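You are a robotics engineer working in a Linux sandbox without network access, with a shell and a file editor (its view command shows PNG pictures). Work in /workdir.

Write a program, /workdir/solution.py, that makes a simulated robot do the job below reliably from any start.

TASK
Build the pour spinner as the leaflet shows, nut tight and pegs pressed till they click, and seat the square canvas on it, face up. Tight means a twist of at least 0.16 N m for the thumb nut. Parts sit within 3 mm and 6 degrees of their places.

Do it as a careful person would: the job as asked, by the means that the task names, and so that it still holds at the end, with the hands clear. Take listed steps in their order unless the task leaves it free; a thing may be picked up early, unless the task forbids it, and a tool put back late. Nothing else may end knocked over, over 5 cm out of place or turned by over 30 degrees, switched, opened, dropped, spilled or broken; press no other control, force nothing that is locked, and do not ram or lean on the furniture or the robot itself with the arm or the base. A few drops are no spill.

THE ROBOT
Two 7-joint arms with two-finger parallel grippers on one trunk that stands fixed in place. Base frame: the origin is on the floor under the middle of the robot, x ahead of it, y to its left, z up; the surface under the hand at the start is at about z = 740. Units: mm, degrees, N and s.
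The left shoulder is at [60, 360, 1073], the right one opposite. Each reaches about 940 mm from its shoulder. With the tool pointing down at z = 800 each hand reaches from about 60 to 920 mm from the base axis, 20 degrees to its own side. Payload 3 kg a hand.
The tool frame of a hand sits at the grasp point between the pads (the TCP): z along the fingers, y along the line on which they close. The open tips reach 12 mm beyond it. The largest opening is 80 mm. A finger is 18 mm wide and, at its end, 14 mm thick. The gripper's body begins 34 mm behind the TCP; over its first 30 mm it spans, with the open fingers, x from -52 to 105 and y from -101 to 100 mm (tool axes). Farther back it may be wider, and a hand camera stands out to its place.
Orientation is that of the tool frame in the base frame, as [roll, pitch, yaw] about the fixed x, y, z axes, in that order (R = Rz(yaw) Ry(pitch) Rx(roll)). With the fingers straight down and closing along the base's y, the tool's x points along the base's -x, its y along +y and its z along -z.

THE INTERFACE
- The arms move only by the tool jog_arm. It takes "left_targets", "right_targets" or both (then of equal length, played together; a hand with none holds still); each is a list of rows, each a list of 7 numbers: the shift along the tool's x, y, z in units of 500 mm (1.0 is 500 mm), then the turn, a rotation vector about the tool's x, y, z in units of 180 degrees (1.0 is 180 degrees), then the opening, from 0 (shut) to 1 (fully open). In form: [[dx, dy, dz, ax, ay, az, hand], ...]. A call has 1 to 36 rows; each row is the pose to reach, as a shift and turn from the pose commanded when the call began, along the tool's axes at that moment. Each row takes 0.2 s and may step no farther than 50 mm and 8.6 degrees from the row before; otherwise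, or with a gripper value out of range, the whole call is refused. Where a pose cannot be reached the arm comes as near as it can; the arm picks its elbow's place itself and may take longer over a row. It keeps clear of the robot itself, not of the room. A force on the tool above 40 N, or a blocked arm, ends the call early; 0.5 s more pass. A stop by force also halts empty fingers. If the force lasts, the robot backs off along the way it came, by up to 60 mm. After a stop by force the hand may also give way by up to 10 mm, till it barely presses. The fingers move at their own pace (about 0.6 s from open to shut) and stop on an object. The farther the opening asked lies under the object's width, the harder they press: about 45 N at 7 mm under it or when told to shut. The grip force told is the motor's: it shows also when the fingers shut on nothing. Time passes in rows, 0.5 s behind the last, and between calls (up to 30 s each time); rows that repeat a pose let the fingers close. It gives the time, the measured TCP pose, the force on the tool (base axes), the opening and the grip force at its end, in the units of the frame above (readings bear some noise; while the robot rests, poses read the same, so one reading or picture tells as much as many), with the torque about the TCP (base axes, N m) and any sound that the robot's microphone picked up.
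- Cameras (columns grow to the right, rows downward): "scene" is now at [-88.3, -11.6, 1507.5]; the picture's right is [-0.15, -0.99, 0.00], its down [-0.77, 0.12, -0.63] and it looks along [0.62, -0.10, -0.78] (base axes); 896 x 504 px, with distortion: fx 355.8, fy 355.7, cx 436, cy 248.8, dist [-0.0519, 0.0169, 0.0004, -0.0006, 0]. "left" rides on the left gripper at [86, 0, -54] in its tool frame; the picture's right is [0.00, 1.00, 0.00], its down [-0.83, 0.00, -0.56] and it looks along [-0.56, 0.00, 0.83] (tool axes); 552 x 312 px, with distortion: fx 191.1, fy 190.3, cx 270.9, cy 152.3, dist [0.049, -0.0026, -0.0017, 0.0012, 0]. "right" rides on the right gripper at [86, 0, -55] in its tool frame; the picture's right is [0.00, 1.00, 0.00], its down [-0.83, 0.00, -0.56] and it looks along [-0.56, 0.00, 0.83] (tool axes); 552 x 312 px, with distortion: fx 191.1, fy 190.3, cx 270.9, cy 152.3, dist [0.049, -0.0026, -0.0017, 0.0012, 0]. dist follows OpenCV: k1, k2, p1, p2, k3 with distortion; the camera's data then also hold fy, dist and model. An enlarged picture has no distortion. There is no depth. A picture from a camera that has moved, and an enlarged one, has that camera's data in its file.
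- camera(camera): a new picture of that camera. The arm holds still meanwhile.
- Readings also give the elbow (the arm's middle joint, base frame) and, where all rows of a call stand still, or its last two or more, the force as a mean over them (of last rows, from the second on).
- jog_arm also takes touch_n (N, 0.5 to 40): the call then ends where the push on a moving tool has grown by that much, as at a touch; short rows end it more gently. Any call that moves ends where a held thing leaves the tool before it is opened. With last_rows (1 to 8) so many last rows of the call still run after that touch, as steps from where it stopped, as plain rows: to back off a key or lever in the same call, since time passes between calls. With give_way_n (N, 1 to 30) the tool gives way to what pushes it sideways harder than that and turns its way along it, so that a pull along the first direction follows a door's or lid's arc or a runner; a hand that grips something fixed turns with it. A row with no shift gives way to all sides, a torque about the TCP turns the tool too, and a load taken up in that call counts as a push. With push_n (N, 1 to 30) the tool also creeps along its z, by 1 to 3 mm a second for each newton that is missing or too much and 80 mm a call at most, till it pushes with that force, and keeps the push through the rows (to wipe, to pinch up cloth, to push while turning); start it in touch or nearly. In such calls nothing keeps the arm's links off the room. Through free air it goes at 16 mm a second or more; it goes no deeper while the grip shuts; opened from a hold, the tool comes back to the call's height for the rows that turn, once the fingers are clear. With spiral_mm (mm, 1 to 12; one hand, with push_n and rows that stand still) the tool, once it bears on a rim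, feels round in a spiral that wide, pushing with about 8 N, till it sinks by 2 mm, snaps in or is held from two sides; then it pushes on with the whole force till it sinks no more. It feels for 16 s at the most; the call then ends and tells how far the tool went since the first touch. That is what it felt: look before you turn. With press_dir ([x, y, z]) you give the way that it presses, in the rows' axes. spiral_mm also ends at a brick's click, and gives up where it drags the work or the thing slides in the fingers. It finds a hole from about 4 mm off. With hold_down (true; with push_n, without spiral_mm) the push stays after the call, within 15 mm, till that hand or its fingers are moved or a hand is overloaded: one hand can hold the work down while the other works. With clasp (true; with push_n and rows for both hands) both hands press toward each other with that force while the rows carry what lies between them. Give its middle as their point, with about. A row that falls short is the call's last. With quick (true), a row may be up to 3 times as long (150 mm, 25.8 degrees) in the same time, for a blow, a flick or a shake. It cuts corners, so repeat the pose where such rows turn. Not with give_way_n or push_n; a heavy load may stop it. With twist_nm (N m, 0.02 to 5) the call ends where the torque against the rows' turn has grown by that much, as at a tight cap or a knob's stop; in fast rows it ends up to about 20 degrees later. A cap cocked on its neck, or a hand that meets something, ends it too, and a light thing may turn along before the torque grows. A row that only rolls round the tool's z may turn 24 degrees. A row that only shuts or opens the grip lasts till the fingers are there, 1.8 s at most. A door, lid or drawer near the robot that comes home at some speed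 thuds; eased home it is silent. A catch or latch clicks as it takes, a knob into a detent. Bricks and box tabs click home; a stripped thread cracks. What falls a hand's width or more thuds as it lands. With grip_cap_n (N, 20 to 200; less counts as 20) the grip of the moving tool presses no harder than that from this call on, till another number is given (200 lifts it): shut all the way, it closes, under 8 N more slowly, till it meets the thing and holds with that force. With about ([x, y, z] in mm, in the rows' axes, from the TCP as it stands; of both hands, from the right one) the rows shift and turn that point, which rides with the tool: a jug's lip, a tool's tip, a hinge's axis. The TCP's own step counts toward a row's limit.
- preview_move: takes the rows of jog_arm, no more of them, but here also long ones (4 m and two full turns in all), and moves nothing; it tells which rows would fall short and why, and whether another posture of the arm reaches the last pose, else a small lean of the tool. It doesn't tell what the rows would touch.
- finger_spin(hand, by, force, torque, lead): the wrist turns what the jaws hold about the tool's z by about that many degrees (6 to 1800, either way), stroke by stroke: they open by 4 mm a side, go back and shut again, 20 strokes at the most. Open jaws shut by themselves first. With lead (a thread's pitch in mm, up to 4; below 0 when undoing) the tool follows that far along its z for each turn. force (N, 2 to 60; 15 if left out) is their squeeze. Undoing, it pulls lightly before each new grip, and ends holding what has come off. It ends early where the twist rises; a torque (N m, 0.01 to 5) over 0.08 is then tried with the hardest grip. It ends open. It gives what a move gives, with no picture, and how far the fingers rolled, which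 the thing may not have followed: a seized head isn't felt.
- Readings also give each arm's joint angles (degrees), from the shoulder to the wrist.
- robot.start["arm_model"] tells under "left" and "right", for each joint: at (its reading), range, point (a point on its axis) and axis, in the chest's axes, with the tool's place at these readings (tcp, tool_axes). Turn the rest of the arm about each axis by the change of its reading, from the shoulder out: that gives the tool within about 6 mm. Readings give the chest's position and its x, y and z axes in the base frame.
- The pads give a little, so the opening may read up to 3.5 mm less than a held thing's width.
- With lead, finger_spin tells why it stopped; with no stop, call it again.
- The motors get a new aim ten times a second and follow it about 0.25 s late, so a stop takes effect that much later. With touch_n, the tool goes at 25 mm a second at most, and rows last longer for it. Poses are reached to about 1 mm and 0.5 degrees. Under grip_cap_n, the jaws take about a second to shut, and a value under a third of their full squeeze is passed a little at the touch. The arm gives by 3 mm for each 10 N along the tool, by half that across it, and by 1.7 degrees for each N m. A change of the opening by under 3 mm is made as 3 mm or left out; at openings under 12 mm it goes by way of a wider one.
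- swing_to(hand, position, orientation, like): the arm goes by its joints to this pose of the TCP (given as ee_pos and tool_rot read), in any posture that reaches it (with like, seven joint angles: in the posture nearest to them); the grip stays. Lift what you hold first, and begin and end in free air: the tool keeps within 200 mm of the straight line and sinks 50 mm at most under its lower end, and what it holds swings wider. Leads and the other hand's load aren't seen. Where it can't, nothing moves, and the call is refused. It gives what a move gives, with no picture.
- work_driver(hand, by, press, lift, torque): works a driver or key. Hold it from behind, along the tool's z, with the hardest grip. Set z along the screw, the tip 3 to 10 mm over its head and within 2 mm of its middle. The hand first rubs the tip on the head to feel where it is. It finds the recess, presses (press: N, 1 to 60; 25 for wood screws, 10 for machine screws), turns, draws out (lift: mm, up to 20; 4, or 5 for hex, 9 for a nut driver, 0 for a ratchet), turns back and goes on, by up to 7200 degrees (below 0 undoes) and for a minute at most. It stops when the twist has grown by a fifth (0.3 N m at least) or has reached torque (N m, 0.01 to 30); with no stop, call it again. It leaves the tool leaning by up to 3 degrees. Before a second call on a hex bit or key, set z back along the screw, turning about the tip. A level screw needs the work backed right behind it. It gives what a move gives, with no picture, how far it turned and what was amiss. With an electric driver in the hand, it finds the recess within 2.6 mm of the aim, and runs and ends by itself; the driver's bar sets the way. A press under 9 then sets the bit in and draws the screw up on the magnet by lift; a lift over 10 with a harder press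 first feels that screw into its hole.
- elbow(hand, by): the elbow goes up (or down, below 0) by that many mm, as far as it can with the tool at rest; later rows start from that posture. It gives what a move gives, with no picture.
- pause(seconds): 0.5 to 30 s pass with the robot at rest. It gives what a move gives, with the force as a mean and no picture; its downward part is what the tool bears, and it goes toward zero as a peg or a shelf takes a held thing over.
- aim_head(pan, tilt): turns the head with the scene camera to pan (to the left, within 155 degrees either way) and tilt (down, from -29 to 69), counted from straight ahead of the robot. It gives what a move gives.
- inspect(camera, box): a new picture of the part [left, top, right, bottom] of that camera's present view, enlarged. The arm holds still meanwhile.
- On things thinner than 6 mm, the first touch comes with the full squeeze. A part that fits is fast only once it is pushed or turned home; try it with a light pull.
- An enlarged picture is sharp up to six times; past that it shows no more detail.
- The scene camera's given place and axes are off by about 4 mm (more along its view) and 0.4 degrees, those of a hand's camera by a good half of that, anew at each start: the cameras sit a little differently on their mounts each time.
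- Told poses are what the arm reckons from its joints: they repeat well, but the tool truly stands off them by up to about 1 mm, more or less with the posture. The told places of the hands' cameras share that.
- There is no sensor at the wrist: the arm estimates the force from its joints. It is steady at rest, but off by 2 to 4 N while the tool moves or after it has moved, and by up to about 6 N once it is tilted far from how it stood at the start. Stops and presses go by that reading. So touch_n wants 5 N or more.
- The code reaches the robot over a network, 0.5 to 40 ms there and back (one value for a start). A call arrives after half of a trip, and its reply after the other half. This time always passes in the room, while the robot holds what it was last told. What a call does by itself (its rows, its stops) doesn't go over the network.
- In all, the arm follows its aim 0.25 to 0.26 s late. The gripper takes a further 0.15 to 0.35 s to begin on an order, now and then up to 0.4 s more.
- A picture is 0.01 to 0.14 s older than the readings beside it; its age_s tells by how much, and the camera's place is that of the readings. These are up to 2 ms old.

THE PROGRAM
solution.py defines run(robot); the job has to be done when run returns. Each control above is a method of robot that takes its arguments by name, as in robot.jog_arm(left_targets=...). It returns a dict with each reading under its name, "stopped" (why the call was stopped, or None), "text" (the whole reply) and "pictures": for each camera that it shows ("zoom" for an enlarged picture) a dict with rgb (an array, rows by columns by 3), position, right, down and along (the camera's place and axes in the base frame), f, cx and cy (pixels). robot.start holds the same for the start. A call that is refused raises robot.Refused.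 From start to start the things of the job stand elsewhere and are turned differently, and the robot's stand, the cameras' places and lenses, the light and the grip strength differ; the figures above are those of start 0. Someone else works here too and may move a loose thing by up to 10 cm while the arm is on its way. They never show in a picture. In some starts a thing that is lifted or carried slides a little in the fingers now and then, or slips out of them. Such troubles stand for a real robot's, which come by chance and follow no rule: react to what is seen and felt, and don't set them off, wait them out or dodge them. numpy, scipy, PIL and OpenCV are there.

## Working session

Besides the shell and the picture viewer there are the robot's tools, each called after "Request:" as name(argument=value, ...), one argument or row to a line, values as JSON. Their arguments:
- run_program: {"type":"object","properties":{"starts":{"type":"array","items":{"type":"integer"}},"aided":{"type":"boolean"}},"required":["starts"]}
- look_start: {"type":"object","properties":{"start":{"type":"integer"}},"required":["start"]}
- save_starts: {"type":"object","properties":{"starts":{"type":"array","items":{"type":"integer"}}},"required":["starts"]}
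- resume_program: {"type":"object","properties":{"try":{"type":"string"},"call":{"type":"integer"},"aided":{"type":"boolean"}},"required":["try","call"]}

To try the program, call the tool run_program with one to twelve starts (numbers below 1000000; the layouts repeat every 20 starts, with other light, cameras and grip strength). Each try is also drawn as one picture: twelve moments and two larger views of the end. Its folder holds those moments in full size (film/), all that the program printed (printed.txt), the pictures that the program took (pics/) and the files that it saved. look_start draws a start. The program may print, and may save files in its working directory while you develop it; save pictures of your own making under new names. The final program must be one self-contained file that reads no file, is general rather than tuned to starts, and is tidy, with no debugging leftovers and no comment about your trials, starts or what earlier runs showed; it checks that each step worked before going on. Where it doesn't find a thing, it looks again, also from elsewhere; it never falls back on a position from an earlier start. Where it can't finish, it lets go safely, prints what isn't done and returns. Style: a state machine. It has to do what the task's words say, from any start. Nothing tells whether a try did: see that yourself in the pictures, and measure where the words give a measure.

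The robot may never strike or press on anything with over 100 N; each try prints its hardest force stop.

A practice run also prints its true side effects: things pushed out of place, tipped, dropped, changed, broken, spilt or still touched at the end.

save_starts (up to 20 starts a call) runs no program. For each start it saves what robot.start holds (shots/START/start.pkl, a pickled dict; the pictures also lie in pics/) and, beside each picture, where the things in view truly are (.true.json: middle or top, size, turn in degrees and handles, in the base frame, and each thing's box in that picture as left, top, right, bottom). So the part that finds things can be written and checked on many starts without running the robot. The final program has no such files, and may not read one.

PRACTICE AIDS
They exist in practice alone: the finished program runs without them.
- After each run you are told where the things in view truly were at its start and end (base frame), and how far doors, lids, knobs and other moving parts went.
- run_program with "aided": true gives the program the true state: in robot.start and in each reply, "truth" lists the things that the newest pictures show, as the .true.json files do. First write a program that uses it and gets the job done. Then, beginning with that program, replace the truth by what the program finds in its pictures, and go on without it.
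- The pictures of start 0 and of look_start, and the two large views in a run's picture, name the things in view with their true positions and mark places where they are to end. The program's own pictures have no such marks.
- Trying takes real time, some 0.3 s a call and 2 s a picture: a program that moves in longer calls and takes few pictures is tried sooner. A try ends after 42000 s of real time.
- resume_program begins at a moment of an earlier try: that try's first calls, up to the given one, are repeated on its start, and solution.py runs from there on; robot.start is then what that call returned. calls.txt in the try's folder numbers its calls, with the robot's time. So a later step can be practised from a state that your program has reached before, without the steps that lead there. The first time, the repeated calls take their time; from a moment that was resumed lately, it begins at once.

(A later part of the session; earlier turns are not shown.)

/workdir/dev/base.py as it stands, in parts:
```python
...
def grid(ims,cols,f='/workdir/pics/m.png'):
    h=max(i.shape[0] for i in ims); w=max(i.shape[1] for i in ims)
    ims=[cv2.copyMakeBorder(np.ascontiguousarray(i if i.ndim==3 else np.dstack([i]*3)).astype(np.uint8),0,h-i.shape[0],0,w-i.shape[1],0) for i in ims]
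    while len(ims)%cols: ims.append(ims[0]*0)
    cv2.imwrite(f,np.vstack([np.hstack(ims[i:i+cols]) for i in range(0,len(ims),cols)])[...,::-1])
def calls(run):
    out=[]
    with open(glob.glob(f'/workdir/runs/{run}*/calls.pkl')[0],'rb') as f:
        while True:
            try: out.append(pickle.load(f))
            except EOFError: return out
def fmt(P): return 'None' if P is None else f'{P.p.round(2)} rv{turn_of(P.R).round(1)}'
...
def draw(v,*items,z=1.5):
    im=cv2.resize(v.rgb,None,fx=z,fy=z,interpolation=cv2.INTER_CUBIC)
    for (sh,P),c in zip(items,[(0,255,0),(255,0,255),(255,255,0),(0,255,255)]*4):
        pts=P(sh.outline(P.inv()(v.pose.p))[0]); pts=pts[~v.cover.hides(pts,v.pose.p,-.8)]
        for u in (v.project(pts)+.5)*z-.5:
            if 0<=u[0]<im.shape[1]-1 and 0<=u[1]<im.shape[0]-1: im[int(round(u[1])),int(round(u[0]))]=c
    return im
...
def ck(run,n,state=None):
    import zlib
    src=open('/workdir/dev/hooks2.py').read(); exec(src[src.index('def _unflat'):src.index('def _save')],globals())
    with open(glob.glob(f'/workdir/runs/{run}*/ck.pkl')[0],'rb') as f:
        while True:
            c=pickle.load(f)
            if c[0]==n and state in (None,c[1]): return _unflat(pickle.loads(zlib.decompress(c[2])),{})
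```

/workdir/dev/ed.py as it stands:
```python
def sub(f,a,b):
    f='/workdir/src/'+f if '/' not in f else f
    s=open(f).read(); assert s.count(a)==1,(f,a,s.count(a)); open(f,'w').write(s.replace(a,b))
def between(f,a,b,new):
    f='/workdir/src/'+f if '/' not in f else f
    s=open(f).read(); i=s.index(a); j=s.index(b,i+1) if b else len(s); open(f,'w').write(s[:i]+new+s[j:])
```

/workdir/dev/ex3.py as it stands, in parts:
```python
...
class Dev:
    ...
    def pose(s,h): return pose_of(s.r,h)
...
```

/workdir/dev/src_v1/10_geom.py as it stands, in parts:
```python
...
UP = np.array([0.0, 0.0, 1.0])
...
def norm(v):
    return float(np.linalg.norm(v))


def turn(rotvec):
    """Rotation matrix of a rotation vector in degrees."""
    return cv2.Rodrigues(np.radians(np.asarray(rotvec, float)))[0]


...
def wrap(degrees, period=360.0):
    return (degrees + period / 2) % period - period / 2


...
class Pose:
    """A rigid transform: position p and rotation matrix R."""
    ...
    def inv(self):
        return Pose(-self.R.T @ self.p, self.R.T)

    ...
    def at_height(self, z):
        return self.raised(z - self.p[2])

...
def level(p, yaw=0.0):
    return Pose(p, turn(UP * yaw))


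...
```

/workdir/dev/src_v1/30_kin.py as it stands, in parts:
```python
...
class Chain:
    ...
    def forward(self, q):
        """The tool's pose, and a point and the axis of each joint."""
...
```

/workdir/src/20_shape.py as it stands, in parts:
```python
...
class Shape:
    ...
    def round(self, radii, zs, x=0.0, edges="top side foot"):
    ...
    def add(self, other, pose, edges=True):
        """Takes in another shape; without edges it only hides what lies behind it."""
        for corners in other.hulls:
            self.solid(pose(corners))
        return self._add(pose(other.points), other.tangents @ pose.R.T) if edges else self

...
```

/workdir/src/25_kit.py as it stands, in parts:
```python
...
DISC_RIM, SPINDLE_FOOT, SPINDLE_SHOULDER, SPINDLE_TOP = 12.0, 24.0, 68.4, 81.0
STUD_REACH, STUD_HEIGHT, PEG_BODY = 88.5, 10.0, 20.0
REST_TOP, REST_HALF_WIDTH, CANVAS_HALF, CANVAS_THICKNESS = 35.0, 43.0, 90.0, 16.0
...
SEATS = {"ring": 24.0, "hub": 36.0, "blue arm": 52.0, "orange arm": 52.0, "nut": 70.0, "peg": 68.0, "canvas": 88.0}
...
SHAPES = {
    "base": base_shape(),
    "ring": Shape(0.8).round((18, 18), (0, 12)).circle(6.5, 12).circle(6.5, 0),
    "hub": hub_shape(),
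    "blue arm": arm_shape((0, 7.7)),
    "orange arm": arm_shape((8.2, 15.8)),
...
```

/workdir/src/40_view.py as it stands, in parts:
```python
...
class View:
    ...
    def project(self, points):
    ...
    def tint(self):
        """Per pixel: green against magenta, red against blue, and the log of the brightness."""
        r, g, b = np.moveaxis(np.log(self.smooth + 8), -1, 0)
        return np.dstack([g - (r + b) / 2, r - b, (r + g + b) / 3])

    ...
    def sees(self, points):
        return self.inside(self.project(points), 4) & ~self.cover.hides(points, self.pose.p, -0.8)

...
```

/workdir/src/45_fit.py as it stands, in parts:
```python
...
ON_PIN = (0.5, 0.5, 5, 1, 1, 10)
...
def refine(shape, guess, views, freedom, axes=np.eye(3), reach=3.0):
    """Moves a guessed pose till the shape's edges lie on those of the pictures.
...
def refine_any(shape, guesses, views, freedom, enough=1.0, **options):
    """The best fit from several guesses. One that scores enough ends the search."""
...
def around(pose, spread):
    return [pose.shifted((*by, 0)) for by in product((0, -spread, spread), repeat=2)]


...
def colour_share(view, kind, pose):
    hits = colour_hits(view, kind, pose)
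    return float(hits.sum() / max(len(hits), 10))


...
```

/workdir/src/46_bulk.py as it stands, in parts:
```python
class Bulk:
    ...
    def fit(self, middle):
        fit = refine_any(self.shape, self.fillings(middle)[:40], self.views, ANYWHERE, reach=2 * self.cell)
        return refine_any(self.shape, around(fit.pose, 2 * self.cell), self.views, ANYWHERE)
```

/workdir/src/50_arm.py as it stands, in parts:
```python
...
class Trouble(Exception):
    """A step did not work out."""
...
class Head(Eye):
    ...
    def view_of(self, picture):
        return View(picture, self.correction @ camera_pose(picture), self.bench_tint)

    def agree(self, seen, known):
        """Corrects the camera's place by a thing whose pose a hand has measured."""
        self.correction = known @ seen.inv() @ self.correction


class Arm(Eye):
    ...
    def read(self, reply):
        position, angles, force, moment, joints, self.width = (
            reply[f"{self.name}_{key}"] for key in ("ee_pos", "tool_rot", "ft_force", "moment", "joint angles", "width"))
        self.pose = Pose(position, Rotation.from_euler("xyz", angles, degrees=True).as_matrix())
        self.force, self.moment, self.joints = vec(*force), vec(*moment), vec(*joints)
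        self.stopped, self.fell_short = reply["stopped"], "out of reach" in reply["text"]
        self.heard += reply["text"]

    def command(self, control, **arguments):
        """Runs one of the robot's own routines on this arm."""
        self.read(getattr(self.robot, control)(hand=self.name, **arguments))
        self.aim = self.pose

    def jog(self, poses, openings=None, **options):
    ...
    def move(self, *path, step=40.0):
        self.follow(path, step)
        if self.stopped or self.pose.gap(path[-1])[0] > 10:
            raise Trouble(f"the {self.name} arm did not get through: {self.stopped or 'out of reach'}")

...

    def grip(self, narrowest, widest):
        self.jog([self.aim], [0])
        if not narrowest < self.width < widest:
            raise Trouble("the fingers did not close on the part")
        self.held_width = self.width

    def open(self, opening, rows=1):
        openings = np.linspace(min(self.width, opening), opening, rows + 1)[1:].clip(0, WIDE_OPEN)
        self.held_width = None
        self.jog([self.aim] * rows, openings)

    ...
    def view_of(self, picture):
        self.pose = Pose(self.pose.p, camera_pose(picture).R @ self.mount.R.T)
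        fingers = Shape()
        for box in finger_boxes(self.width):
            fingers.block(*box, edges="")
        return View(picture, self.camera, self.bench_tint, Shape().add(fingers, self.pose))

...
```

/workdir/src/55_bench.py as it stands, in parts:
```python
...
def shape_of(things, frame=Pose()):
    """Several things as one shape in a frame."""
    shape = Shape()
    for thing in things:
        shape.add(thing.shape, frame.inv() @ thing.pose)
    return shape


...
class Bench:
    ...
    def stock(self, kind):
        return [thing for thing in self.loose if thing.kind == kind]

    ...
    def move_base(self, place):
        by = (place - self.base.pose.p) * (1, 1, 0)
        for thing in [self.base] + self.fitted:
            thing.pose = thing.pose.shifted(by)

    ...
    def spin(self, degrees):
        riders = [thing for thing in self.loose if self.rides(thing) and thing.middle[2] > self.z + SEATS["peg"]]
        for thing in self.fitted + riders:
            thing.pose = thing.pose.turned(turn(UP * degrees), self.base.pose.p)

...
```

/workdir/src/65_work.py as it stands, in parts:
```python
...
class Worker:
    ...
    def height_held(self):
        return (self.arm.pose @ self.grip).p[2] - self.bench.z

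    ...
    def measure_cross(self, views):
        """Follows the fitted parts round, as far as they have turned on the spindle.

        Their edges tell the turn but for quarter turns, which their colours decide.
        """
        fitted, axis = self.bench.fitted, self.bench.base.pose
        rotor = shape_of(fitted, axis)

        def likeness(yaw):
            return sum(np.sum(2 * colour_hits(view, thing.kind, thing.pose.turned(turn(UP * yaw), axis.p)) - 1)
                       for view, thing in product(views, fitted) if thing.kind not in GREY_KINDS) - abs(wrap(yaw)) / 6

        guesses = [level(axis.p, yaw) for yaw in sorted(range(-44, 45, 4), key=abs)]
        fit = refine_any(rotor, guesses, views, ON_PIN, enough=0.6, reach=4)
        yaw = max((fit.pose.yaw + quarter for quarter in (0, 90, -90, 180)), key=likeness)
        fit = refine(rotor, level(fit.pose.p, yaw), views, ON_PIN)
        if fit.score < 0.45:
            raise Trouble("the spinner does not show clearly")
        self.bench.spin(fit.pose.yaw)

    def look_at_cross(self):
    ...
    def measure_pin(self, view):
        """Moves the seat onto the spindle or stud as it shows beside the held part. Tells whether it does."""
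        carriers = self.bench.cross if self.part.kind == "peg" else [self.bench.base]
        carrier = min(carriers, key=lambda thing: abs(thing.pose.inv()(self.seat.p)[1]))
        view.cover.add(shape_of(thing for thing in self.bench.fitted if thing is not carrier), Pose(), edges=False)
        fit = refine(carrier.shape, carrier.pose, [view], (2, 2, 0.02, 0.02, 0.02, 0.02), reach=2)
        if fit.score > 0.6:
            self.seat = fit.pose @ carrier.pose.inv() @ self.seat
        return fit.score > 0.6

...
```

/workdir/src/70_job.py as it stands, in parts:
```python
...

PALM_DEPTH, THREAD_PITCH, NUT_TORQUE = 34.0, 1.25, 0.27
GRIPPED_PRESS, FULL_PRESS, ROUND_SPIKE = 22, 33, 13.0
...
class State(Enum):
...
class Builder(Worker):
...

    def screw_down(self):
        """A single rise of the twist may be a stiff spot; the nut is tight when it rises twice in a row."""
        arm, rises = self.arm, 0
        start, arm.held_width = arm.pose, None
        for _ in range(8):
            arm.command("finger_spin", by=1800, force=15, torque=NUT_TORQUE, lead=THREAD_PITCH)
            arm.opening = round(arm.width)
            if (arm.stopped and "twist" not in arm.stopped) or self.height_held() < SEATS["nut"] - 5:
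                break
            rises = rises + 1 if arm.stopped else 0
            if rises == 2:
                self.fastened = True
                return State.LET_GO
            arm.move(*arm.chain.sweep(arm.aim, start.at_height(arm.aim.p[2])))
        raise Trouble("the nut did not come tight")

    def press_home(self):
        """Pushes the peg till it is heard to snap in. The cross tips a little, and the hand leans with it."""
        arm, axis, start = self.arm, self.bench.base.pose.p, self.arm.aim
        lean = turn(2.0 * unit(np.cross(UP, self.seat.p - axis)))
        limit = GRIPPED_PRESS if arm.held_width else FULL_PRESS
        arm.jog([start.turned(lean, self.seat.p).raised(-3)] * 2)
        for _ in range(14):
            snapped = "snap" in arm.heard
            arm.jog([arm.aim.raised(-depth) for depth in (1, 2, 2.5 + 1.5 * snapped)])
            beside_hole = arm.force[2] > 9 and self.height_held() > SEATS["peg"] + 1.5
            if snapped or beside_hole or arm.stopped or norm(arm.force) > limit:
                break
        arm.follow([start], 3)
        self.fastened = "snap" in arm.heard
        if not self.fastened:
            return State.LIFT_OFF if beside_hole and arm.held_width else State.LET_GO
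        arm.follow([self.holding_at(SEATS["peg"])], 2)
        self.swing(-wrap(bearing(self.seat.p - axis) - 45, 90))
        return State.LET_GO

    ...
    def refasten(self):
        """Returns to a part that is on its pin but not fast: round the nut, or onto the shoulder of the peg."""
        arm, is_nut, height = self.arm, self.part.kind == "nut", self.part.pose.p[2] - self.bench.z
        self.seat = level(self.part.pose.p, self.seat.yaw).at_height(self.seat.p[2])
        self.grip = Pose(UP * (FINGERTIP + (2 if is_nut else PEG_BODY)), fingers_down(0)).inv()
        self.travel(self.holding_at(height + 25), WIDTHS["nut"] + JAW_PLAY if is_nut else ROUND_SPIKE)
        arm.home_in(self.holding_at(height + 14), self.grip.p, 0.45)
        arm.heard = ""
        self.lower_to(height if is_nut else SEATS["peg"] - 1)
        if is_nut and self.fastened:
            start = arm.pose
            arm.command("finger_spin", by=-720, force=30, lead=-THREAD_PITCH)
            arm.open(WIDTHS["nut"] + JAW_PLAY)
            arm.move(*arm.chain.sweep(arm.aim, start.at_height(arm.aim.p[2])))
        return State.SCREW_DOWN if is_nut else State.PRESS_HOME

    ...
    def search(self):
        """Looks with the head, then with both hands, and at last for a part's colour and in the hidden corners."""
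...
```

View /workdir/pics/m.png

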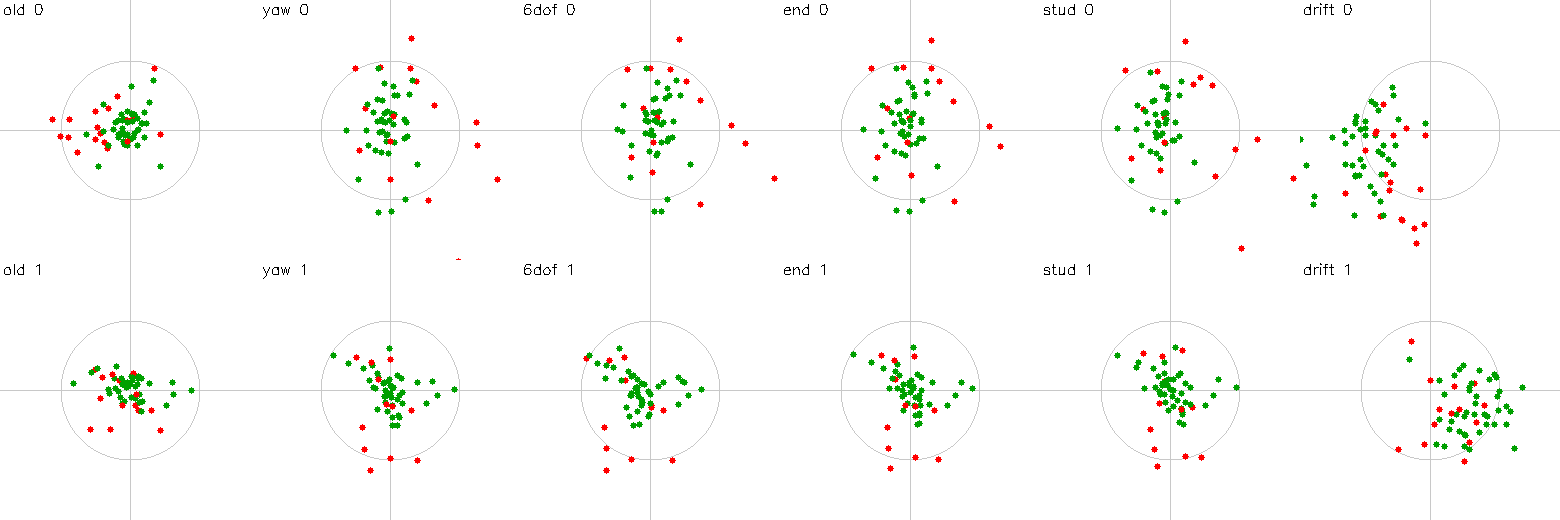

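```bash
cd /workdir && cat > /tmp/e.py <<'E'
exec(open('/workdir/dev/ed.py').read())
sub('65_work.py','''        fit = refine(carrier.shape, carrier.pose, [view], (2, 2, 0.02, 0.02, 0.02, 0.02), reach=2)
''','''        fit = refine_any(carrier.shape, around(carrier.pose, 2.5), [view], (2, 2, 0.02, 0.02, 0.02, 1.5), reach=2)
''')
sub('65_work.py','''        fit = refine(rotor, level(fit.pose.p, yaw), views, ON_PIN)
        if fit.score < 0.45:
            raise Trouble("the spinner does not show clearly")
        self.bench.spin(fit.pose.yaw)
''','''        fit = refine_any(rotor, around(level(axis.p, yaw), 3), views, (3, 3, 0.1, 0.3, 0.3, 10))
        if fit.score < 0.45:
            raise Trouble("the spinner does not show clearly")
        self.bench.spin(fit.pose.yaw)
        middle = fit.pose(UP * SEATS["peg"])
        if norm((middle - axis.p)[:2]) > 1.8:
            self.bench.move_base(middle)
''')
sub('50_arm.py','''        self.read(getattr(self.robot, control)(hand=self.name, **arguments))
        self.aim = self.pose
''','''        reply = getattr(self.robot, control)(hand=self.name, **arguments)
        self.read(reply)
        self.aim = self.pose
        return reply
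''')
sub('50_arm.py','''    def grip(self, narrowest''','''    def spin(self, degrees, **options):
        """Turns a nut stroke by stroke, and comes back with open fingers.

        Tells how far the fingers rolled, and whether the twist stopped them.
        """
        start, wrist, self.held_width = self.pose, self.joints[6], None
        reply = self.command("finger_spin", by=degrees, lead=math.copysign(THREAD_PITCH, degrees), **options)
        self.opening = round(self.width)
        if self.stopped and "twist" not in self.stopped:
            raise Trouble(f"the nut cannot be turned: {self.stopped}")
        axis = self.chain.forward(self.joints)[2][6]
        self.move(*(self.aim.turned(turn(axis * angle)) for angle in np.linspace(0, wrist - self.joints[6], 5)))
        self.move(start.at_height(min(self.aim.p[2], start.p[2])))
        return reply["fingers rolled"], bool(reply["stopped"])

    def grip(self, narrowest''')
sub('25_kit.py','''STUD_REACH, STUD_HEIGHT''','''THREAD_PITCH, THREAD_DEGREES = 1.25, 2100.0
STUD_REACH, STUD_HEIGHT''')
sub('70_job.py','PALM_DEPTH, THREAD_PITCH, NUT_TORQUE = 34.0, 1.25, 0.27','PALM_DEPTH = 34.0\nNUT_TORQUES = (0.27, 0.27, 0.27, 0.24, 0.22, 0.2, 0.2, 0.2)')
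between('70_job.py','    def screw_down','    def press_home','''    def screw_down(self):
        """The nut is tight when the twist rises at the thread's end. An earlier rise has to come twice in a row."""
        turned, rose_before = 0.0, False
        for torque in NUT_TORQUES:
            rolled, rose = self.arm.spin(1800, force=15, torque=torque)
            turned += rolled
            if self.height_held() < SEATS["nut"] - 6:
                break
            if rose and (rose_before or turned > THREAD_DEGREES):
                self.fastened = True
                return State.LET_GO
            rose_before = rose
        raise Trouble("the nut did not come tight")

''')
between('70_job.py','''            start = arm.pose
            arm.command("finger_spin", by=-720''','        return State.SCREW_DOWN if is_nut','''            arm.spin(-720, force=30)
''')
E
python3 /tmp/e.py; grep -n "choose\|== appr" runs/021_start43/dev.txt | awk -F'[][]' '$2>=60 && $2<=100' | cut -c1-130 | head -24; awk -F'[][]' '$2>=120 && $2<=140' runs/021_start61/dev.txt | cut -c1-150; grep -n "canvas" runs/021_start60/dev.txt | cut -c1-190; grep -h "lay_canvas\|take_canvas  s" runs/021*/dev.txt | cut -c1-120
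```

```text
58:[67]    choose right cost 13.1 [ 495. -204.  755.] yaw 107 lean 12 release [334. 110. 756.]
59:[67] == approach peg [ 498.24 -214.2   752.02] rv[-81.9  60.1  81.9]
60:[67]    choose right cost 13.1 [ 495. -204.  755.] yaw 107 lean 12 release [334. 110. 756.]
63:[70]    choose right cost 15.8 [ 497. -201.  755.] yaw 19 lean 12 release [330. 107. 756.]
64:[70] == approach peg [ 501.86 -214.18  752.07] rv[-83.1  59.2  83.1]
65:[70]    choose right cost 15.8 [ 497. -201.  755.] yaw 19 lean 12 release [330. 107. 756.]
68:[73]    choose right cost 13.3 [ 498. -205.  755.] yaw 109 lean 12 release [334. 110. 756.]
69:[73] == approach peg [ 501.48 -214.51  752.07] rv[-82.8  59.4  82.8]
70:[73]    choose right cost 13.3 [ 498. -205.  755.] yaw 109 lean 12 release [334. 110. 756.]
73:[76]    choose right cost 15.8 [ 496. -201.  755.] yaw 19 lean 12 release [330. 107. 756.]
74:[76] == approach peg [ 501.81 -214.07  752.03] rv[-83.1  59.1  83.1]
75:[76]    choose right cost 15.8 [ 496. -201.  755.] yaw 19 lean 12 release [330. 107. 756.]
78:[79]    choose right cost 13.3 [ 498. -205.  755.] yaw 109 lean 12 release [334. 110. 756.]
79:[79] == approach peg [ 501.4  -214.35  752.03] rv[-82.8  59.4  82.8]
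80:[79]    choose right cost 13.3 [ 498. -205.  755.] yaw 109 lean 12 release [334. 110. 756.]
83:[82]    choose right cost 12.6 [ 498. -204.  755.] yaw 109 lean 12 release [ 545. -602.  756.]
87:[91]    choose right cost 2.3 [645.   1. 754.] yaw 11 lean 0 direct
88:[91] == approach blue arm [594.4   -9.19 740.02] rv[-0.  -0.  10.9]
89:[91]    choose right cost 2.3 [645.   1. 754.] yaw 11 lean 0 direct
92:[94]    choose right cost 1.5 [646.   0. 754.] yaw 11 lean 0 direct
[123]    find_parts orange arm 
[123]    refine_any locate orange arm s=0.97 [568.38  77.84 740.76] rv[0.  0.  3.7]
[123] == examine orange arm 
[139]    clumps [[571.0, 78.0, 752.0]]
[139]    refine_any fit orange arm s=0.82 [568.33  77.64 739.87] rv[-0.3 -0.1  3.8]
[139]    refine_any fit orange arm s=0.82 [568.33  77.65 739.86] rv[-0.3 -0.1  3.8]
[139] cpu 11.2
[139] == next_step orange arm 
[139]    choose right cost 11.1 [529.  75. 756.] yaw -176 lean 12 release [467.  44. 758.]
[139] == approach orange arm [568.33  77.65 739.86] rv[-0.3 -0.1  3.8]
[139]    choose right cost 11.1 [529.  75. 756.] yaw -176 lean 12 release [467.  44. 758.]
10:[30]    refine_any find_flat canvas s=0.64 [ 630.82 -327.5   776.32] rv[-0.   0.  -2.7]
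11:[30]    refine survey canvas s=0.59 at [ 631.2 -328.1  776.4] d=[ 0.38 -0.62  0.08] r=[ 0.  -0.   0.1]
275:[353] == take_canvas canvas 
280:[362]    refine_any measure_canvas canvas s=0.90 [ 630.03 -333.29  776.32] rv[ 0.   0.  -2.7]
282:[365]    refine take_canvas  s=0.53 at [607.9 -90.2 741.3] d=[-2.81 -0.16 -0.04] r=[-0.   0.  -0.3]
283:[370] == seat_canvas canvas 
285:[374]    refine_any lay_canvas canvas s=0.55 [609.68 -83.51 862.19] rv[-7.3  8.  91.1]
286:[380] == check_canvas canvas 
287:[383]    refine_any measure_canvas canvas s=0.98 [612.33 -87.34 833.23] rv[-3.5  2.8 89.4]
288:[383] == take_canvas canvas 
290:[390] == set_down canvas 
292:[394]    refine_any lay_canvas canvas s=0.60 [ 635.24 -323.03  812.05] rv[-14.9  16.4  86.9]
293:[400] == next_step canvas 
294:[400] == take_canvas canvas 
299:[408]    refine_any measure_canvas canvas s=0.86 [ 629.02 -321.37  776.22] rv[ 0.  0. 88.]
301:[411]    refine take_canvas  s=0.53 at [610.8 -90.6 741.3] d=[ 0.04 -0.54 -0.05] r=[-0.  0. -0.]
302:[416] == seat_canvas canvas 
304:[420]    refine_any lay_canvas canvas s=0.64 [610.95 -83.71 863.15] rv[-7.5  7.2 89.2]
305:[426] == check_canvas canvas 
306:[429]    refine_any measure_canvas canvas s=0.99 [610.83 -91.12 828.87] rv[-0.5 -0.  89.4]
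307:[429] == next_step canvas 
308:[429] == finish canvas 
[400]    refine take_canvas  s=0.48 at [607.4 -41.7 740.2] d=[-3.09 -0.56 -0.06] r=[ 0.  0. -0.]
[409]    refine_any lay_canvas canvas s=0.65 [611.63 -34.38 862.23] rv[-7.9  7.8 89.3]
[444]    refine take_canvas  s=0.62 at [607.4 -41.7 740.5] d=[-2.   -1.65 -0.05] r=[ 0.   0.  -0.1]
[453]    refine_any lay_canvas canvas s=0.68 [610.69 -31.34 862.07] rv[-7.4  7.9 88.7]
[376]    refine take_canvas  s=0.49 at [608.3 -40.6 740.5] d=[-1.51 -0.29  0.01] r=[0.  0.  0.4]
[385]    refine_any lay_canvas canvas s=0.76 [610.49 -34.77 862.77] rv[-7.5  7.7 89.1]
[458]    refine take_canvas  s=0.63 at [ 607.5 -140.1  740. ] d=[-1.69 -0.71 -0.01] r=[ 0.  -0.  -0.4]
[467]    refine_any lay_canvas canvas s=0.93 [ 609.87 -135.45  861.49] rv[-6.8  6.7 89.4]
[368]    refine take_canvas  s=0.65 at [657.6 -90.6 740.7] d=[-1.89 -1.29  0.04] r=[ 0.  -0.   0.5]
[377]    refine_any lay_canvas canvas s=0.65 [659.43 -83.41 862.76] rv[-8.9  8.  89.5]
[343]    refine take_canvas  s=0.72 at [ 707.8 -141.2  740.5] d=[-1.97 -0.86 -0.06] r=[-0.   0.  -0.1]
[352]    refine_any lay_canvas canvas s=0.87 [ 710.9  -135.12  862.77] rv[-7.9  7.9 89. ]
[402]    refine take_canvas  s=0.61 at [608.3 -40.6 741. ] d=[-1.8  -0.36 -0.02] r=[ 0.  -0.  -0.2]
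[411]    refine_any lay_canvas canvas s=0.84 [611.69 -35.15 862.55] rv[-7.4  6.7 89.3]
[410]    refine take_canvas  s=0.61 at [608.5 -41.5 741.5] d=[-1.72 -1.03 -0.  ] r=[-0.   0.  -0.3]
[419]    refine_any lay_canvas canvas s=0.73 [610.08 -30.75 862.89] rv[-7.5  8.  90.8]
[366]    refine take_canvas  s=0.53 at [606.6 -40.  740.5] d=[-3.43  0.05 -0.06] r=[-0.   0.   0.2]
[375]    refine_any lay_canvas canvas s=0.74 [610.54 -37.17 853.4 ] rv[-2.   2.7 90.6]
[365]    refine take_canvas  s=0.53 at [607.9 -90.2 741.3] d=[-2.81 -0.16 -0.04] r=[-0.   0.  -0.3]
[374]    refine_any lay_canvas canvas s=0.55 [609.68 -83.51 862.19] rv[-7.3  8.  91.1]
[394]    refine_any lay_canvas canvas s=0.60 [ 635.24 -323.03  812.05] rv[-14.9  16.4  86.9]
[411]    refine take_canvas  s=0.53 at [610.8 -90.6 741.3] d=[ 0.04 -0.54 -0.05] r=[-0.  0. -0.]
[420]    refine_any lay_canvas canvas s=0.64 [610.95 -83.71 863.15] rv[-7.5  7.2 89.2]
[430]    refine take_canvas  s=0.54 at [ 607.8 -141.5  740.8] d=[-2.59 -1.05 -0.07] r=[0.  0.  0.1]
[439]    refine_any lay_canvas canvas s=0.72 [ 610.59 -136.57  853.79] rv[-2.1  2.5 91.1]
```

```bash
cd /workdir && cat > dev/b4.py <<'E'
exec(open('/workdir/dev/base.py').read())
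import re
def cases(runs):
  for d in sorted(sum((glob.glob(f'/workdir/runs/{r}*') for r in runs),[])):
    run=d.split('/')[-1]; L=open(d+'/dev.txt').read().split('\n'); C=None
    for i,l in enumerate(L):
        m=re.match(r'\[(\d+)\] == seat_canvas',l)
        if not m: continue
        n=int(m[1]); b=ck(run,n,'seat_canvas'); C=C or calls(run); A=b.fitter
        k=next(k for k in range(n+1,n+9) if C[k][0]=='camera'); A.read(C[k-1][2])
        hv=A.view_of(C[k][2]['pictures']['right']); sv=b.head.view_of(C[k+1][2]['pictures']['zoom'])
        t=next(t for t in C[k+1][2]['truth']+C[k][2]['truth'] if t['name']=='square canvas')
        yield run,b,hv,sv,t
def est(b,views):
    arm=b.fitter
    guesses=[arm.pose@Pose(UP*out,turn((0,tw,0)))@b.grip for tw,out in product((0,-4,4,-8,8,-14,14),(4,10))]
    return refine_any(SHAPES['canvas'],guesses,views,(9,0.3,9,2,9,1),axes=arm.pose.R,reach=6)
if __name__=='__main__':
  ims=[]
  for run,b,hv,sv,t in cases(['021']):
    S=SHAPES['canvas']; o=[]
    for views in ([hv,sv],[hv],[sv]):
        f=est(b,views); o.append(f'{f.score:.2f} {(f.pose(S.middle)-t["centre"]).round(1)} {wrap(f.pose.yaw-t["yaw"],90):.1f} {f.pose.tilt-t["tilt"]:.1f}')
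        if len(views)==2:
            g=b.fitter.pose.inv()@f.pose@b.grip.inv(); o.append(fmt(g))
            if run[-2:]=='60': ims+=[draw(hv,(S,f.pose),z=1.4),draw(sv,(S,f.pose),z=.87)]
    print(run[-2:],*o,sep=' | ')
  grid(ims,2)
E
python3 dev/b4.py
```

```text
22 | 0.65 [-0.4  0.   0.1] 0.5 -0.0 | [-1.3  -0.15  5.1 ] rv[ 0.   0.4 -0.1] | 0.97 [-0.5 -0.5  0.2] 0.7 0.1 | 0.78 [-0.4  0.   0.3] 0.5 -0.0
28 | 0.68 [-0.3  0.  -1.1] -0.1 -0.2 | [-1.13 -0.21  7.73] rv[-0.2 -0.4  0.1] | 0.99 [-2.4  1.4 -1.3] 0.6 -0.2 | 0.78 [-0.2  0.  -1.1] 0.5 -0.8
42 | 0.76 [-0.5 -0.4 -0.3] 0.3 -0.3 | [ 0.02 -0.27  4.33] rv[-0.1 -0.2  0.2] | 0.94 [-0.4  1.3 -0.6] 0.5 -0.3 | 0.82 [ 0.3 -0.4 -0.2] 0.3 -0.5
43 | 0.93 [-1.1  0.7  0.4] 0.6 -0.4 | [-0.42 -0.32  2.58] rv[-0.2 -0.1 -0.2] | 0.95 [-1.   2.2  0.1] 0.8 -0.4 | 0.96 [-1.3  0.7  0.4] 0.6 -0.5
44 | 0.65 [-0.6  0.1  0.6] -0.2 -0.2 | [-0.78  0.38  4.72] rv[ 0.3  0.3 -0.7] | 0.91 [-0.7  2.   0. ] -0.2 -0.6 | 0.60 [-0.2  1.7  0.2] -0.7 -0.3
45 | 0.87 [-0.1  0.3 -0.4] 0.2 0.1 | [-0.12 -0.09  4.11] rv[ 0.1 -0.1 -0.3] | 1.00 [-0.1  1.  -0.4] 0.3 -0.0 | 0.98 [ 0.9  0.2 -0.2] 0.1 0.4
46 | 0.84 [-0.4  0.1  0.5] 0.5 0.0 | [-0.9  0.1  4.6] rv[ 0.  -0.1 -0.3] | 0.91 [-0.6  1.2  0. ] 0.5 0.0 | 0.98 [-0.1  0.1  0.5] 0.6 -0.0
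48 | 0.73 [ 1.1 -0.4 -0.2] 0.1 -0.1 | [-0.28  0.06  8.96] rv[0.1 0.8 0.1] | 0.97 [-0.7  1.2 -0.5] -0.5 -0.3 | 0.97 [ 1.1 -0.3 -0.2] -0.1 0.3
49 | 0.74 [-0.4 -1.7  0.4] 0.6 0.0 | [-0.79 -0.24  2.98] rv[-0.   0.   0.2] | 0.96 [-0.4  0.5  0.4] 0.7 0.0 | 0.79 [ 0.6 -1.2  0.6] 1.1 -0.2
60 | 0.55 [-1.3 -2.2  2.1] 1.3 -0.3 | [0.1  0.23 5.54] rv[0.2 0.8 0.4] | 0.92 [ 9.4 -4.1  2.6] -5.8 -1.0 | 0.76 [-0.2 -2.4  2.2] 1.0 0.2
60 | 0.64 [-1.1  0.6  0. ] 0.4 0.3 | [-0.14 -0.25  5.55] rv[-0.1 -0.  -0.2] | 1.00 [-0.3  0.4 -0. ] -0.2 0.5 | 0.74 [ 0.8 -0.3  0.2] -0.2 0.8
61 | 0.72 [-0.4 -2.2 -0.2] 0.1 -0.1 | [-1.09 -0.47  3.8 ] rv[-0.2  0.7  0. ] | 0.98 [-0.3  0.5 -0.3] -0.0 0.1 | 0.85 [ 1.1 -2.1 -0.1] 0.2 0.1
```

View /workdir/pics/m.png

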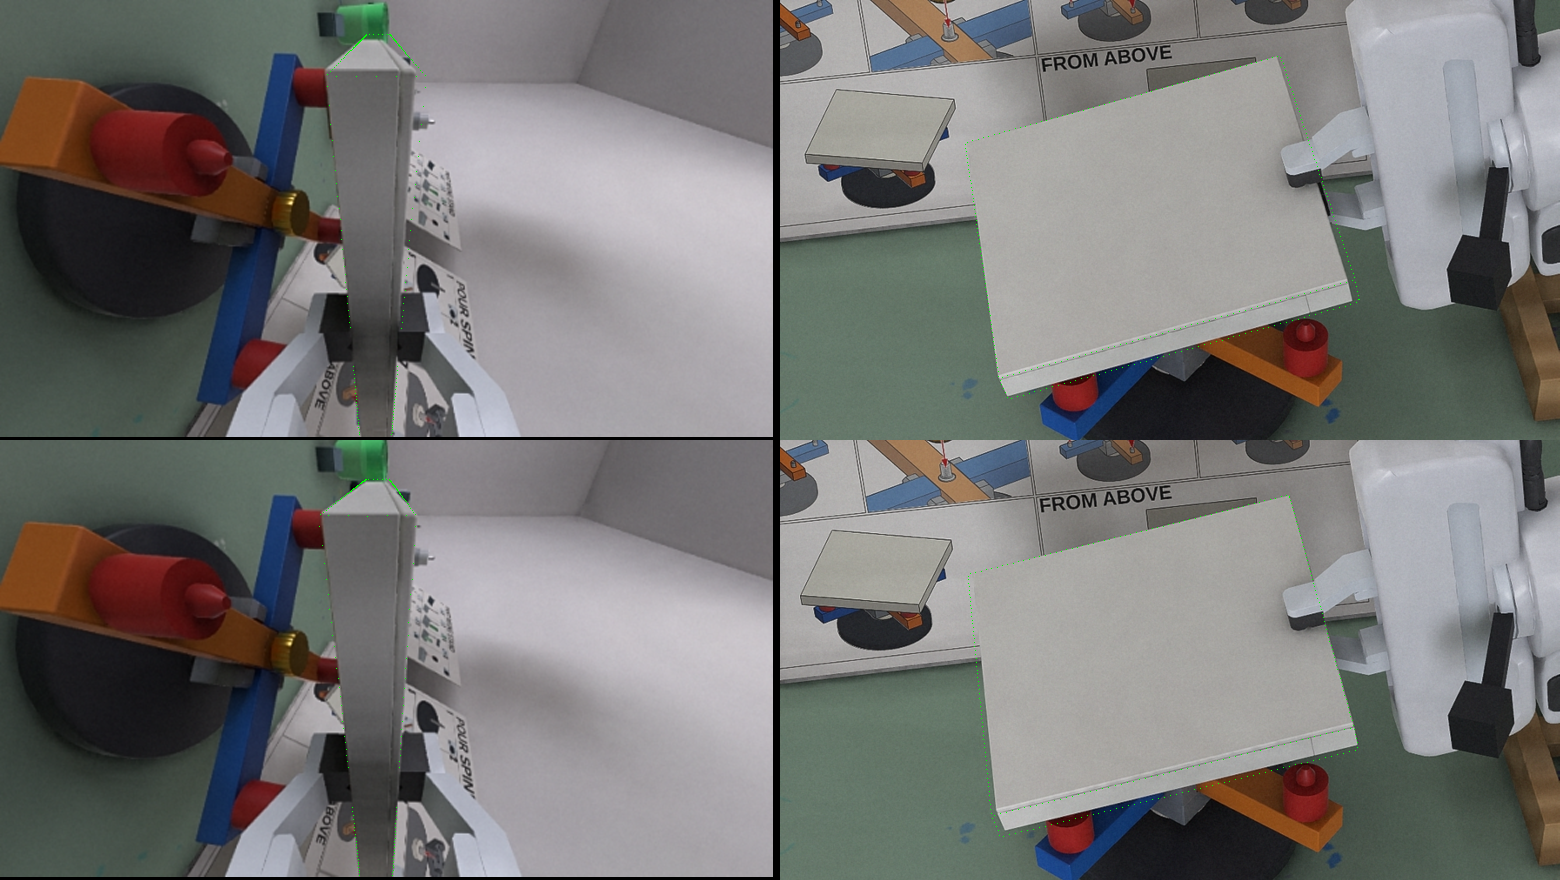

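```bash
cd /workdir && cat > dev/b5.py <<'E'
__name__='x'; exec(open('/workdir/dev/b4.py').read())
seen=set()
for run,b,hv,sv,t in cases(['021']):
    if run in seen: continue
    seen.add(run)
    C=calls(run); L=open(f'/workdir/runs/{run}/dev.txt').read(); k=int(re.search(r'\[(\d+)\]    refine take_canvas',L)[1])
    v=b.head.view_of(C[k][2]['pictures']['zoom']); axis=b.bench.base.pose; rotor=shape_of(b.bench.fitted,axis)
    tb=[x['centre'] for x in C[k][2]['truth'] if 'peg' in x['name']]; tb=np.mean(tb,0) if len(tb)==4 else np.nan
    f=refine_any(rotor,around(axis,2.5),[v],(20,20,5,.01,.01,20),reach=2); b.head.agree(f.pose,axis); sv2=b.head.view_of(sv.picture)
    S=SHAPES['canvas']; arm=b.fitter; o=[]
    g=[arm.pose@Pose(UP*out,turn((0,tw,0)))@b.grip for tw,out in product((0,-4,4),(4,10))]
    for s,fr in ((sv,(9,.3,9,2,9,1)),(sv2,(9,.3,9,2,9,1)),(sv2,(9,1.5,9,2,9,1))):
        e=refine_any(S,g,[hv,s],fr,axes=arm.pose.R,reach=6); o.append(f'{e.score:.2f} {(e.pose(S.middle)-t["centre"]-(axis.p-tb))[:2].round(1)} {wrap(e.pose.yaw-t["yaw"],90):.1f}')
    print(run[-2:],f'{f.score:.2f}',(f.pose.p-axis.p).round(1),*o,sep=' | ')
E
python3 dev/b5.py
cat > dev/b6.py <<'E'
exec(open('/workdir/dev/base.py').read())
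import re
S={}
for d in sorted(glob.glob('/workdir/runs/019*')+glob.glob('/workdir/runs/021*')):
    run=d.split('/')[-1]; C=calls(run)
    for n,kind in re.findall(r'\[(\d+)\] == grasp ([a-z ]+) \[',open(d+'/dev.txt').read()):
        n=int(n); b=ck(run,n,'grasp'); v=b.arm.view_of(C[n][2]['pictures']['zoom'])
        P=b.part.pose(b.part.shape.middle+0.7*(b.part.shape.cloud-b.part.shape.middle)); P=P[v.sees(P)]
        if len(P)<10: continue
        u=v.project(P).round().astype(int); t=v.tint[u[:,1],u[:,0]]-v.bench_tint
        S.setdefault(kind,[]).append((colour_share(v,kind,b.part.pose),*np.median(t,0),int(run[-2:]),n,*v.bench_tint))
for k,a in S.items():
    a=np.array(a); print(k,len(a),'share',a[:,0].min().round(2),'green',np.percentile(a[:,1],(0,50,100)),'red',np.percentile(a[:,2],(0,50,100)),'light',np.percentile(a[:,3],(0,50,100)),'g/r',np.percentile(a[:,1]/a[:,2],(0,50,100)),'\n   worst',a[a[:,0].argmin()])
a=np.vstack(list(map(np.array,S.values()))); print(np.percentile(a[:,6:],(0,50,100),axis=0).T)
E
python3 dev/b6.py
```

```text
22 | 0.70 | [ 10.2  -0.5 -10.4] | 0.65 [-1.1  1.1] 0.5 | 0.81 [-1.1 -0.2] 0.3 | 0.82 [-1.1 -0.2] 0.3
28 | 0.66 | [ 2.6  0.1 -2.6] | 0.68 [ 0.1 -0.2] -0.1 | 0.71 [-2.  -0.6] 0.5 | 0.78 [-1.  -0.5] 0.5
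42 | 0.51 | [ 4.6 -0.6 -5. ] | 0.76 [-0.3  0.9] 0.3 | 0.83 [0.9 0.6] 1.0 | 0.86 [0.7 0.6] 1.0
43 | 0.62 | [ 0.5 -0.1 -0.6] | 0.93 [0.4 0.1] 0.6 | 0.90 [0.4 0.2] 0.6 | 0.90 [0.4 0.2] 0.6
44 | 0.66 | [-3.3  0.5  3.1] | 0.65 [ 0.4 -0.8] -0.2 | 0.83 [ 0.4 -0.2] -0.2 | 0.79 [ 0.4 -0.2] -0.2
45 | 0.72 | [ 2.7 -0.4 -2.4] | 0.87 [0.1 0.2] 0.2 | 0.86 [0.1 0.1] 0.3 | 0.86 [0.1 0.1] 0.3
46 | 0.65 | [ 1.2  0.  -1.4] | 0.84 [-0.5  0.9] 0.5 | 0.79 [-0.4  0.9] 0.3 | 0.74 [-0.5  1. ] 0.4
48 | 0.63 | [ 1.4  0.  -1.4] | 0.73 [1.1 0.3] 0.1 | 0.72 [1.3 0.3] -0.1 | 0.73 [1.5 0.3] -0.1
49 | 0.59 | [ 6.4 -0.  -6.2] | 0.74 [-1.  -0.7] 0.6 | 0.81 [-0.9  0. ] 0.6 | 0.81 [-0.9  0.2] 0.6
60 | 0.59 | [ 4.8 -0.6 -5. ] | 0.55 [-2.2 -1.6] 1.3 | 0.54 [-0.7 -1.2] 1.0 | 0.64 [-0.2 -0.5] 0.6
61 | 0.60 | [ 7.6 -1.6 -7.2] | 0.72 [-1.7 -0.7] 0.1 | 0.80 [-1.6  0.8] 0.1 | 0.81 [-1.6  0.8] 0.1
ring 25 share 1.0 green [-0.12 -0.11 -0.1 ] red [0.08 0.1  0.13] light [0.3  0.46 0.63] g/r [-1.48 -1.19 -0.84] 
   worst [ 1.   -0.12  0.09  0.44 20.   39.    0.12 -0.14  4.72]
hub 25 share 1.0 green [-0.14 -0.14 -0.12] red [-0.14 -0.06 -0.05] light [-0.42 -0.09  0.09] g/r [1.   2.22 2.77] 
   worst [ 1.   -0.13 -0.05  0.02 22.   50.    0.13 -0.16  4.66]
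peg 251 share 0.91 green [-0.77 -0.67 -0.56] red [1.01 1.16 1.41] light [-1.11 -0.57 -0.01] g/r [-0.64 -0.58 -0.52] 
   worst [  0.91  -0.63   1.11  -0.96  49.   251.     0.11  -0.15   4.86]
blue arm 24 share 0.87 green [-0.18 -0.17 -0.1 ] red [-1.14 -0.97 -0.9 ] light [-0.4  -0.25 -0.09] g/r [0.09 0.17 0.2 ] 
   worst [ 0.87 -0.18 -0.95 -0.12 45.   70.    0.11 -0.15  4.83]
orange arm 28 share 0.71 green [-0.13 -0.06 -0.03] red [0.94 1.2  1.33] light [-0.23 -0.11  0.08] g/r [-0.14 -0.05 -0.02] 
   worst [  0.71  -0.13   0.94  -0.04  61.   142.     0.1   -0.25   4.74]
nut 37 share 0.75 green [0.18 0.24 0.25] red [0.97 1.26 1.29] light [-0.68 -0.23  0.59] g/r [0.16 0.19 0.2 ] 
   worst [ 0.75  0.24  1.22  0.23 27.   67.    0.1  -0.12  4.78]
[[ 0.1   0.11  0.14]
 [-0.25 -0.11  0.09]
 [ 4.52  4.74  5.07]]
```

```bash
cd /workdir && cat > dev/b7.py <<'E'
exec(open('/workdir/dev/base.py').read())
import re
out=[]
for d in sorted(glob.glob('/workdir/runs/021*')):
    run=d.split('/')[-1]; C=calls(run); txt=open(d+'/dev.txt').read()
    n=int(re.search(r'\[(\d+)\] == next_step',txt)[1]); b=ck(run,n); v=b.head.view_of(C[n][2]['pictures']['zoom']); row=[]
    v.cover=shape_of(b.bench.stock('canvas'))
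    for t in [b.bench.rest]+[b.bench.stock(k)[0] for k in('orange arm','nut','ring','hub','blue arm','peg') if b.bench.stock(k)]:
        P=t.pose(t.shape.cloud if t.kind=='rest' else t.shape.middle+.6*(t.shape.cloud-t.shape.middle)); P=P[v.sees(P)]; u=v.project(P).round().astype(int); x=v.tint[u[:,1],u[:,0]]-v.bench_tint
        row.append(f'{t.kind[:4]} {np.percentile(x[:,1],90):.2f}' if t.kind=='rest' else f'{t.kind[:4]} {np.median(x[:,0]):.2f},{np.median(x[:,1]):.2f}')
    print(run[-2:],len(b.bench.loose),*row)
b=ck('021_start61',123); C=calls('021_start61'); v=b.arm.view_of(C[123][2]['pictures']['zoom']); r=(v.tint-v.bench_tint)[...,1]
grid([v.rgb,np.dstack([r>.55,r>.65,r>.75])*255],2)
E
python3 dev/b7.py
```

```text
22 10 rest 0.58 oran -0.05,1.26 nut 0.22,1.25 ring -0.12,0.10 hub -0.15,-0.07 blue -0.14,-1.09 peg -0.64,1.05
28 10 rest 0.55 oran -0.06,1.23 nut 0.21,1.22 ring -0.12,0.10 hub -0.14,-0.07 blue -0.15,-1.08 peg -0.65,1.06
42 10 rest 0.57 oran -0.07,1.23 nut 0.22,1.22 ring -0.12,0.11 hub -0.15,-0.07 blue -0.14,-1.07 peg -0.65,1.07
43 10 rest 0.63 oran -0.03,1.25 nut 0.24,1.29 ring -0.12,0.11 hub -0.14,-0.05 blue -0.13,-1.09 peg -0.67,1.19
44 10 rest 0.58 oran -0.05,1.28 nut 0.21,1.25 ring -0.12,0.11 hub -0.15,-0.06 blue -0.14,-1.10 peg -0.61,0.95
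45 10 rest 0.58 oran -0.06,1.24 nut 0.21,1.23 ring -0.12,0.11 hub -0.15,-0.07 blue -0.14,-1.07 peg -0.67,1.13
46 10 rest 0.69 oran -0.03,1.28 nut 0.23,1.24 ring -0.13,0.08 hub -0.15,-0.06 blue -0.14,-1.10 peg -0.68,1.16
47 10 rest 0.58 oran -0.05,1.28 nut 0.21,1.23 ring -0.12,0.11 hub -0.15,-0.06 blue -0.14,-1.09 peg -0.69,1.20
48 10 rest 0.60 oran -0.06,1.24 nut 0.23,1.28 ring -0.12,0.10 hub -0.14,-0.07 blue -0.15,-1.10 peg -0.61,0.98
49 10 rest 0.55 oran -0.07,1.18 nut 0.23,1.23 ring -0.12,0.11 hub -0.14,-0.06 blue -0.14,-1.04 peg -0.70,1.20
60 10 rest 0.61 oran -0.05,1.28 nut 0.24,1.29 ring -0.12,0.10 hub -0.14,-0.06 blue -0.15,-1.08 peg -0.66,1.11
61 10 rest 0.55 oran -0.04,1.23 nut 0.22,1.26 ring -0.12,0.10 hub -0.15,-0.06 blue -0.14,-1.07 peg -0.68,1.15
```

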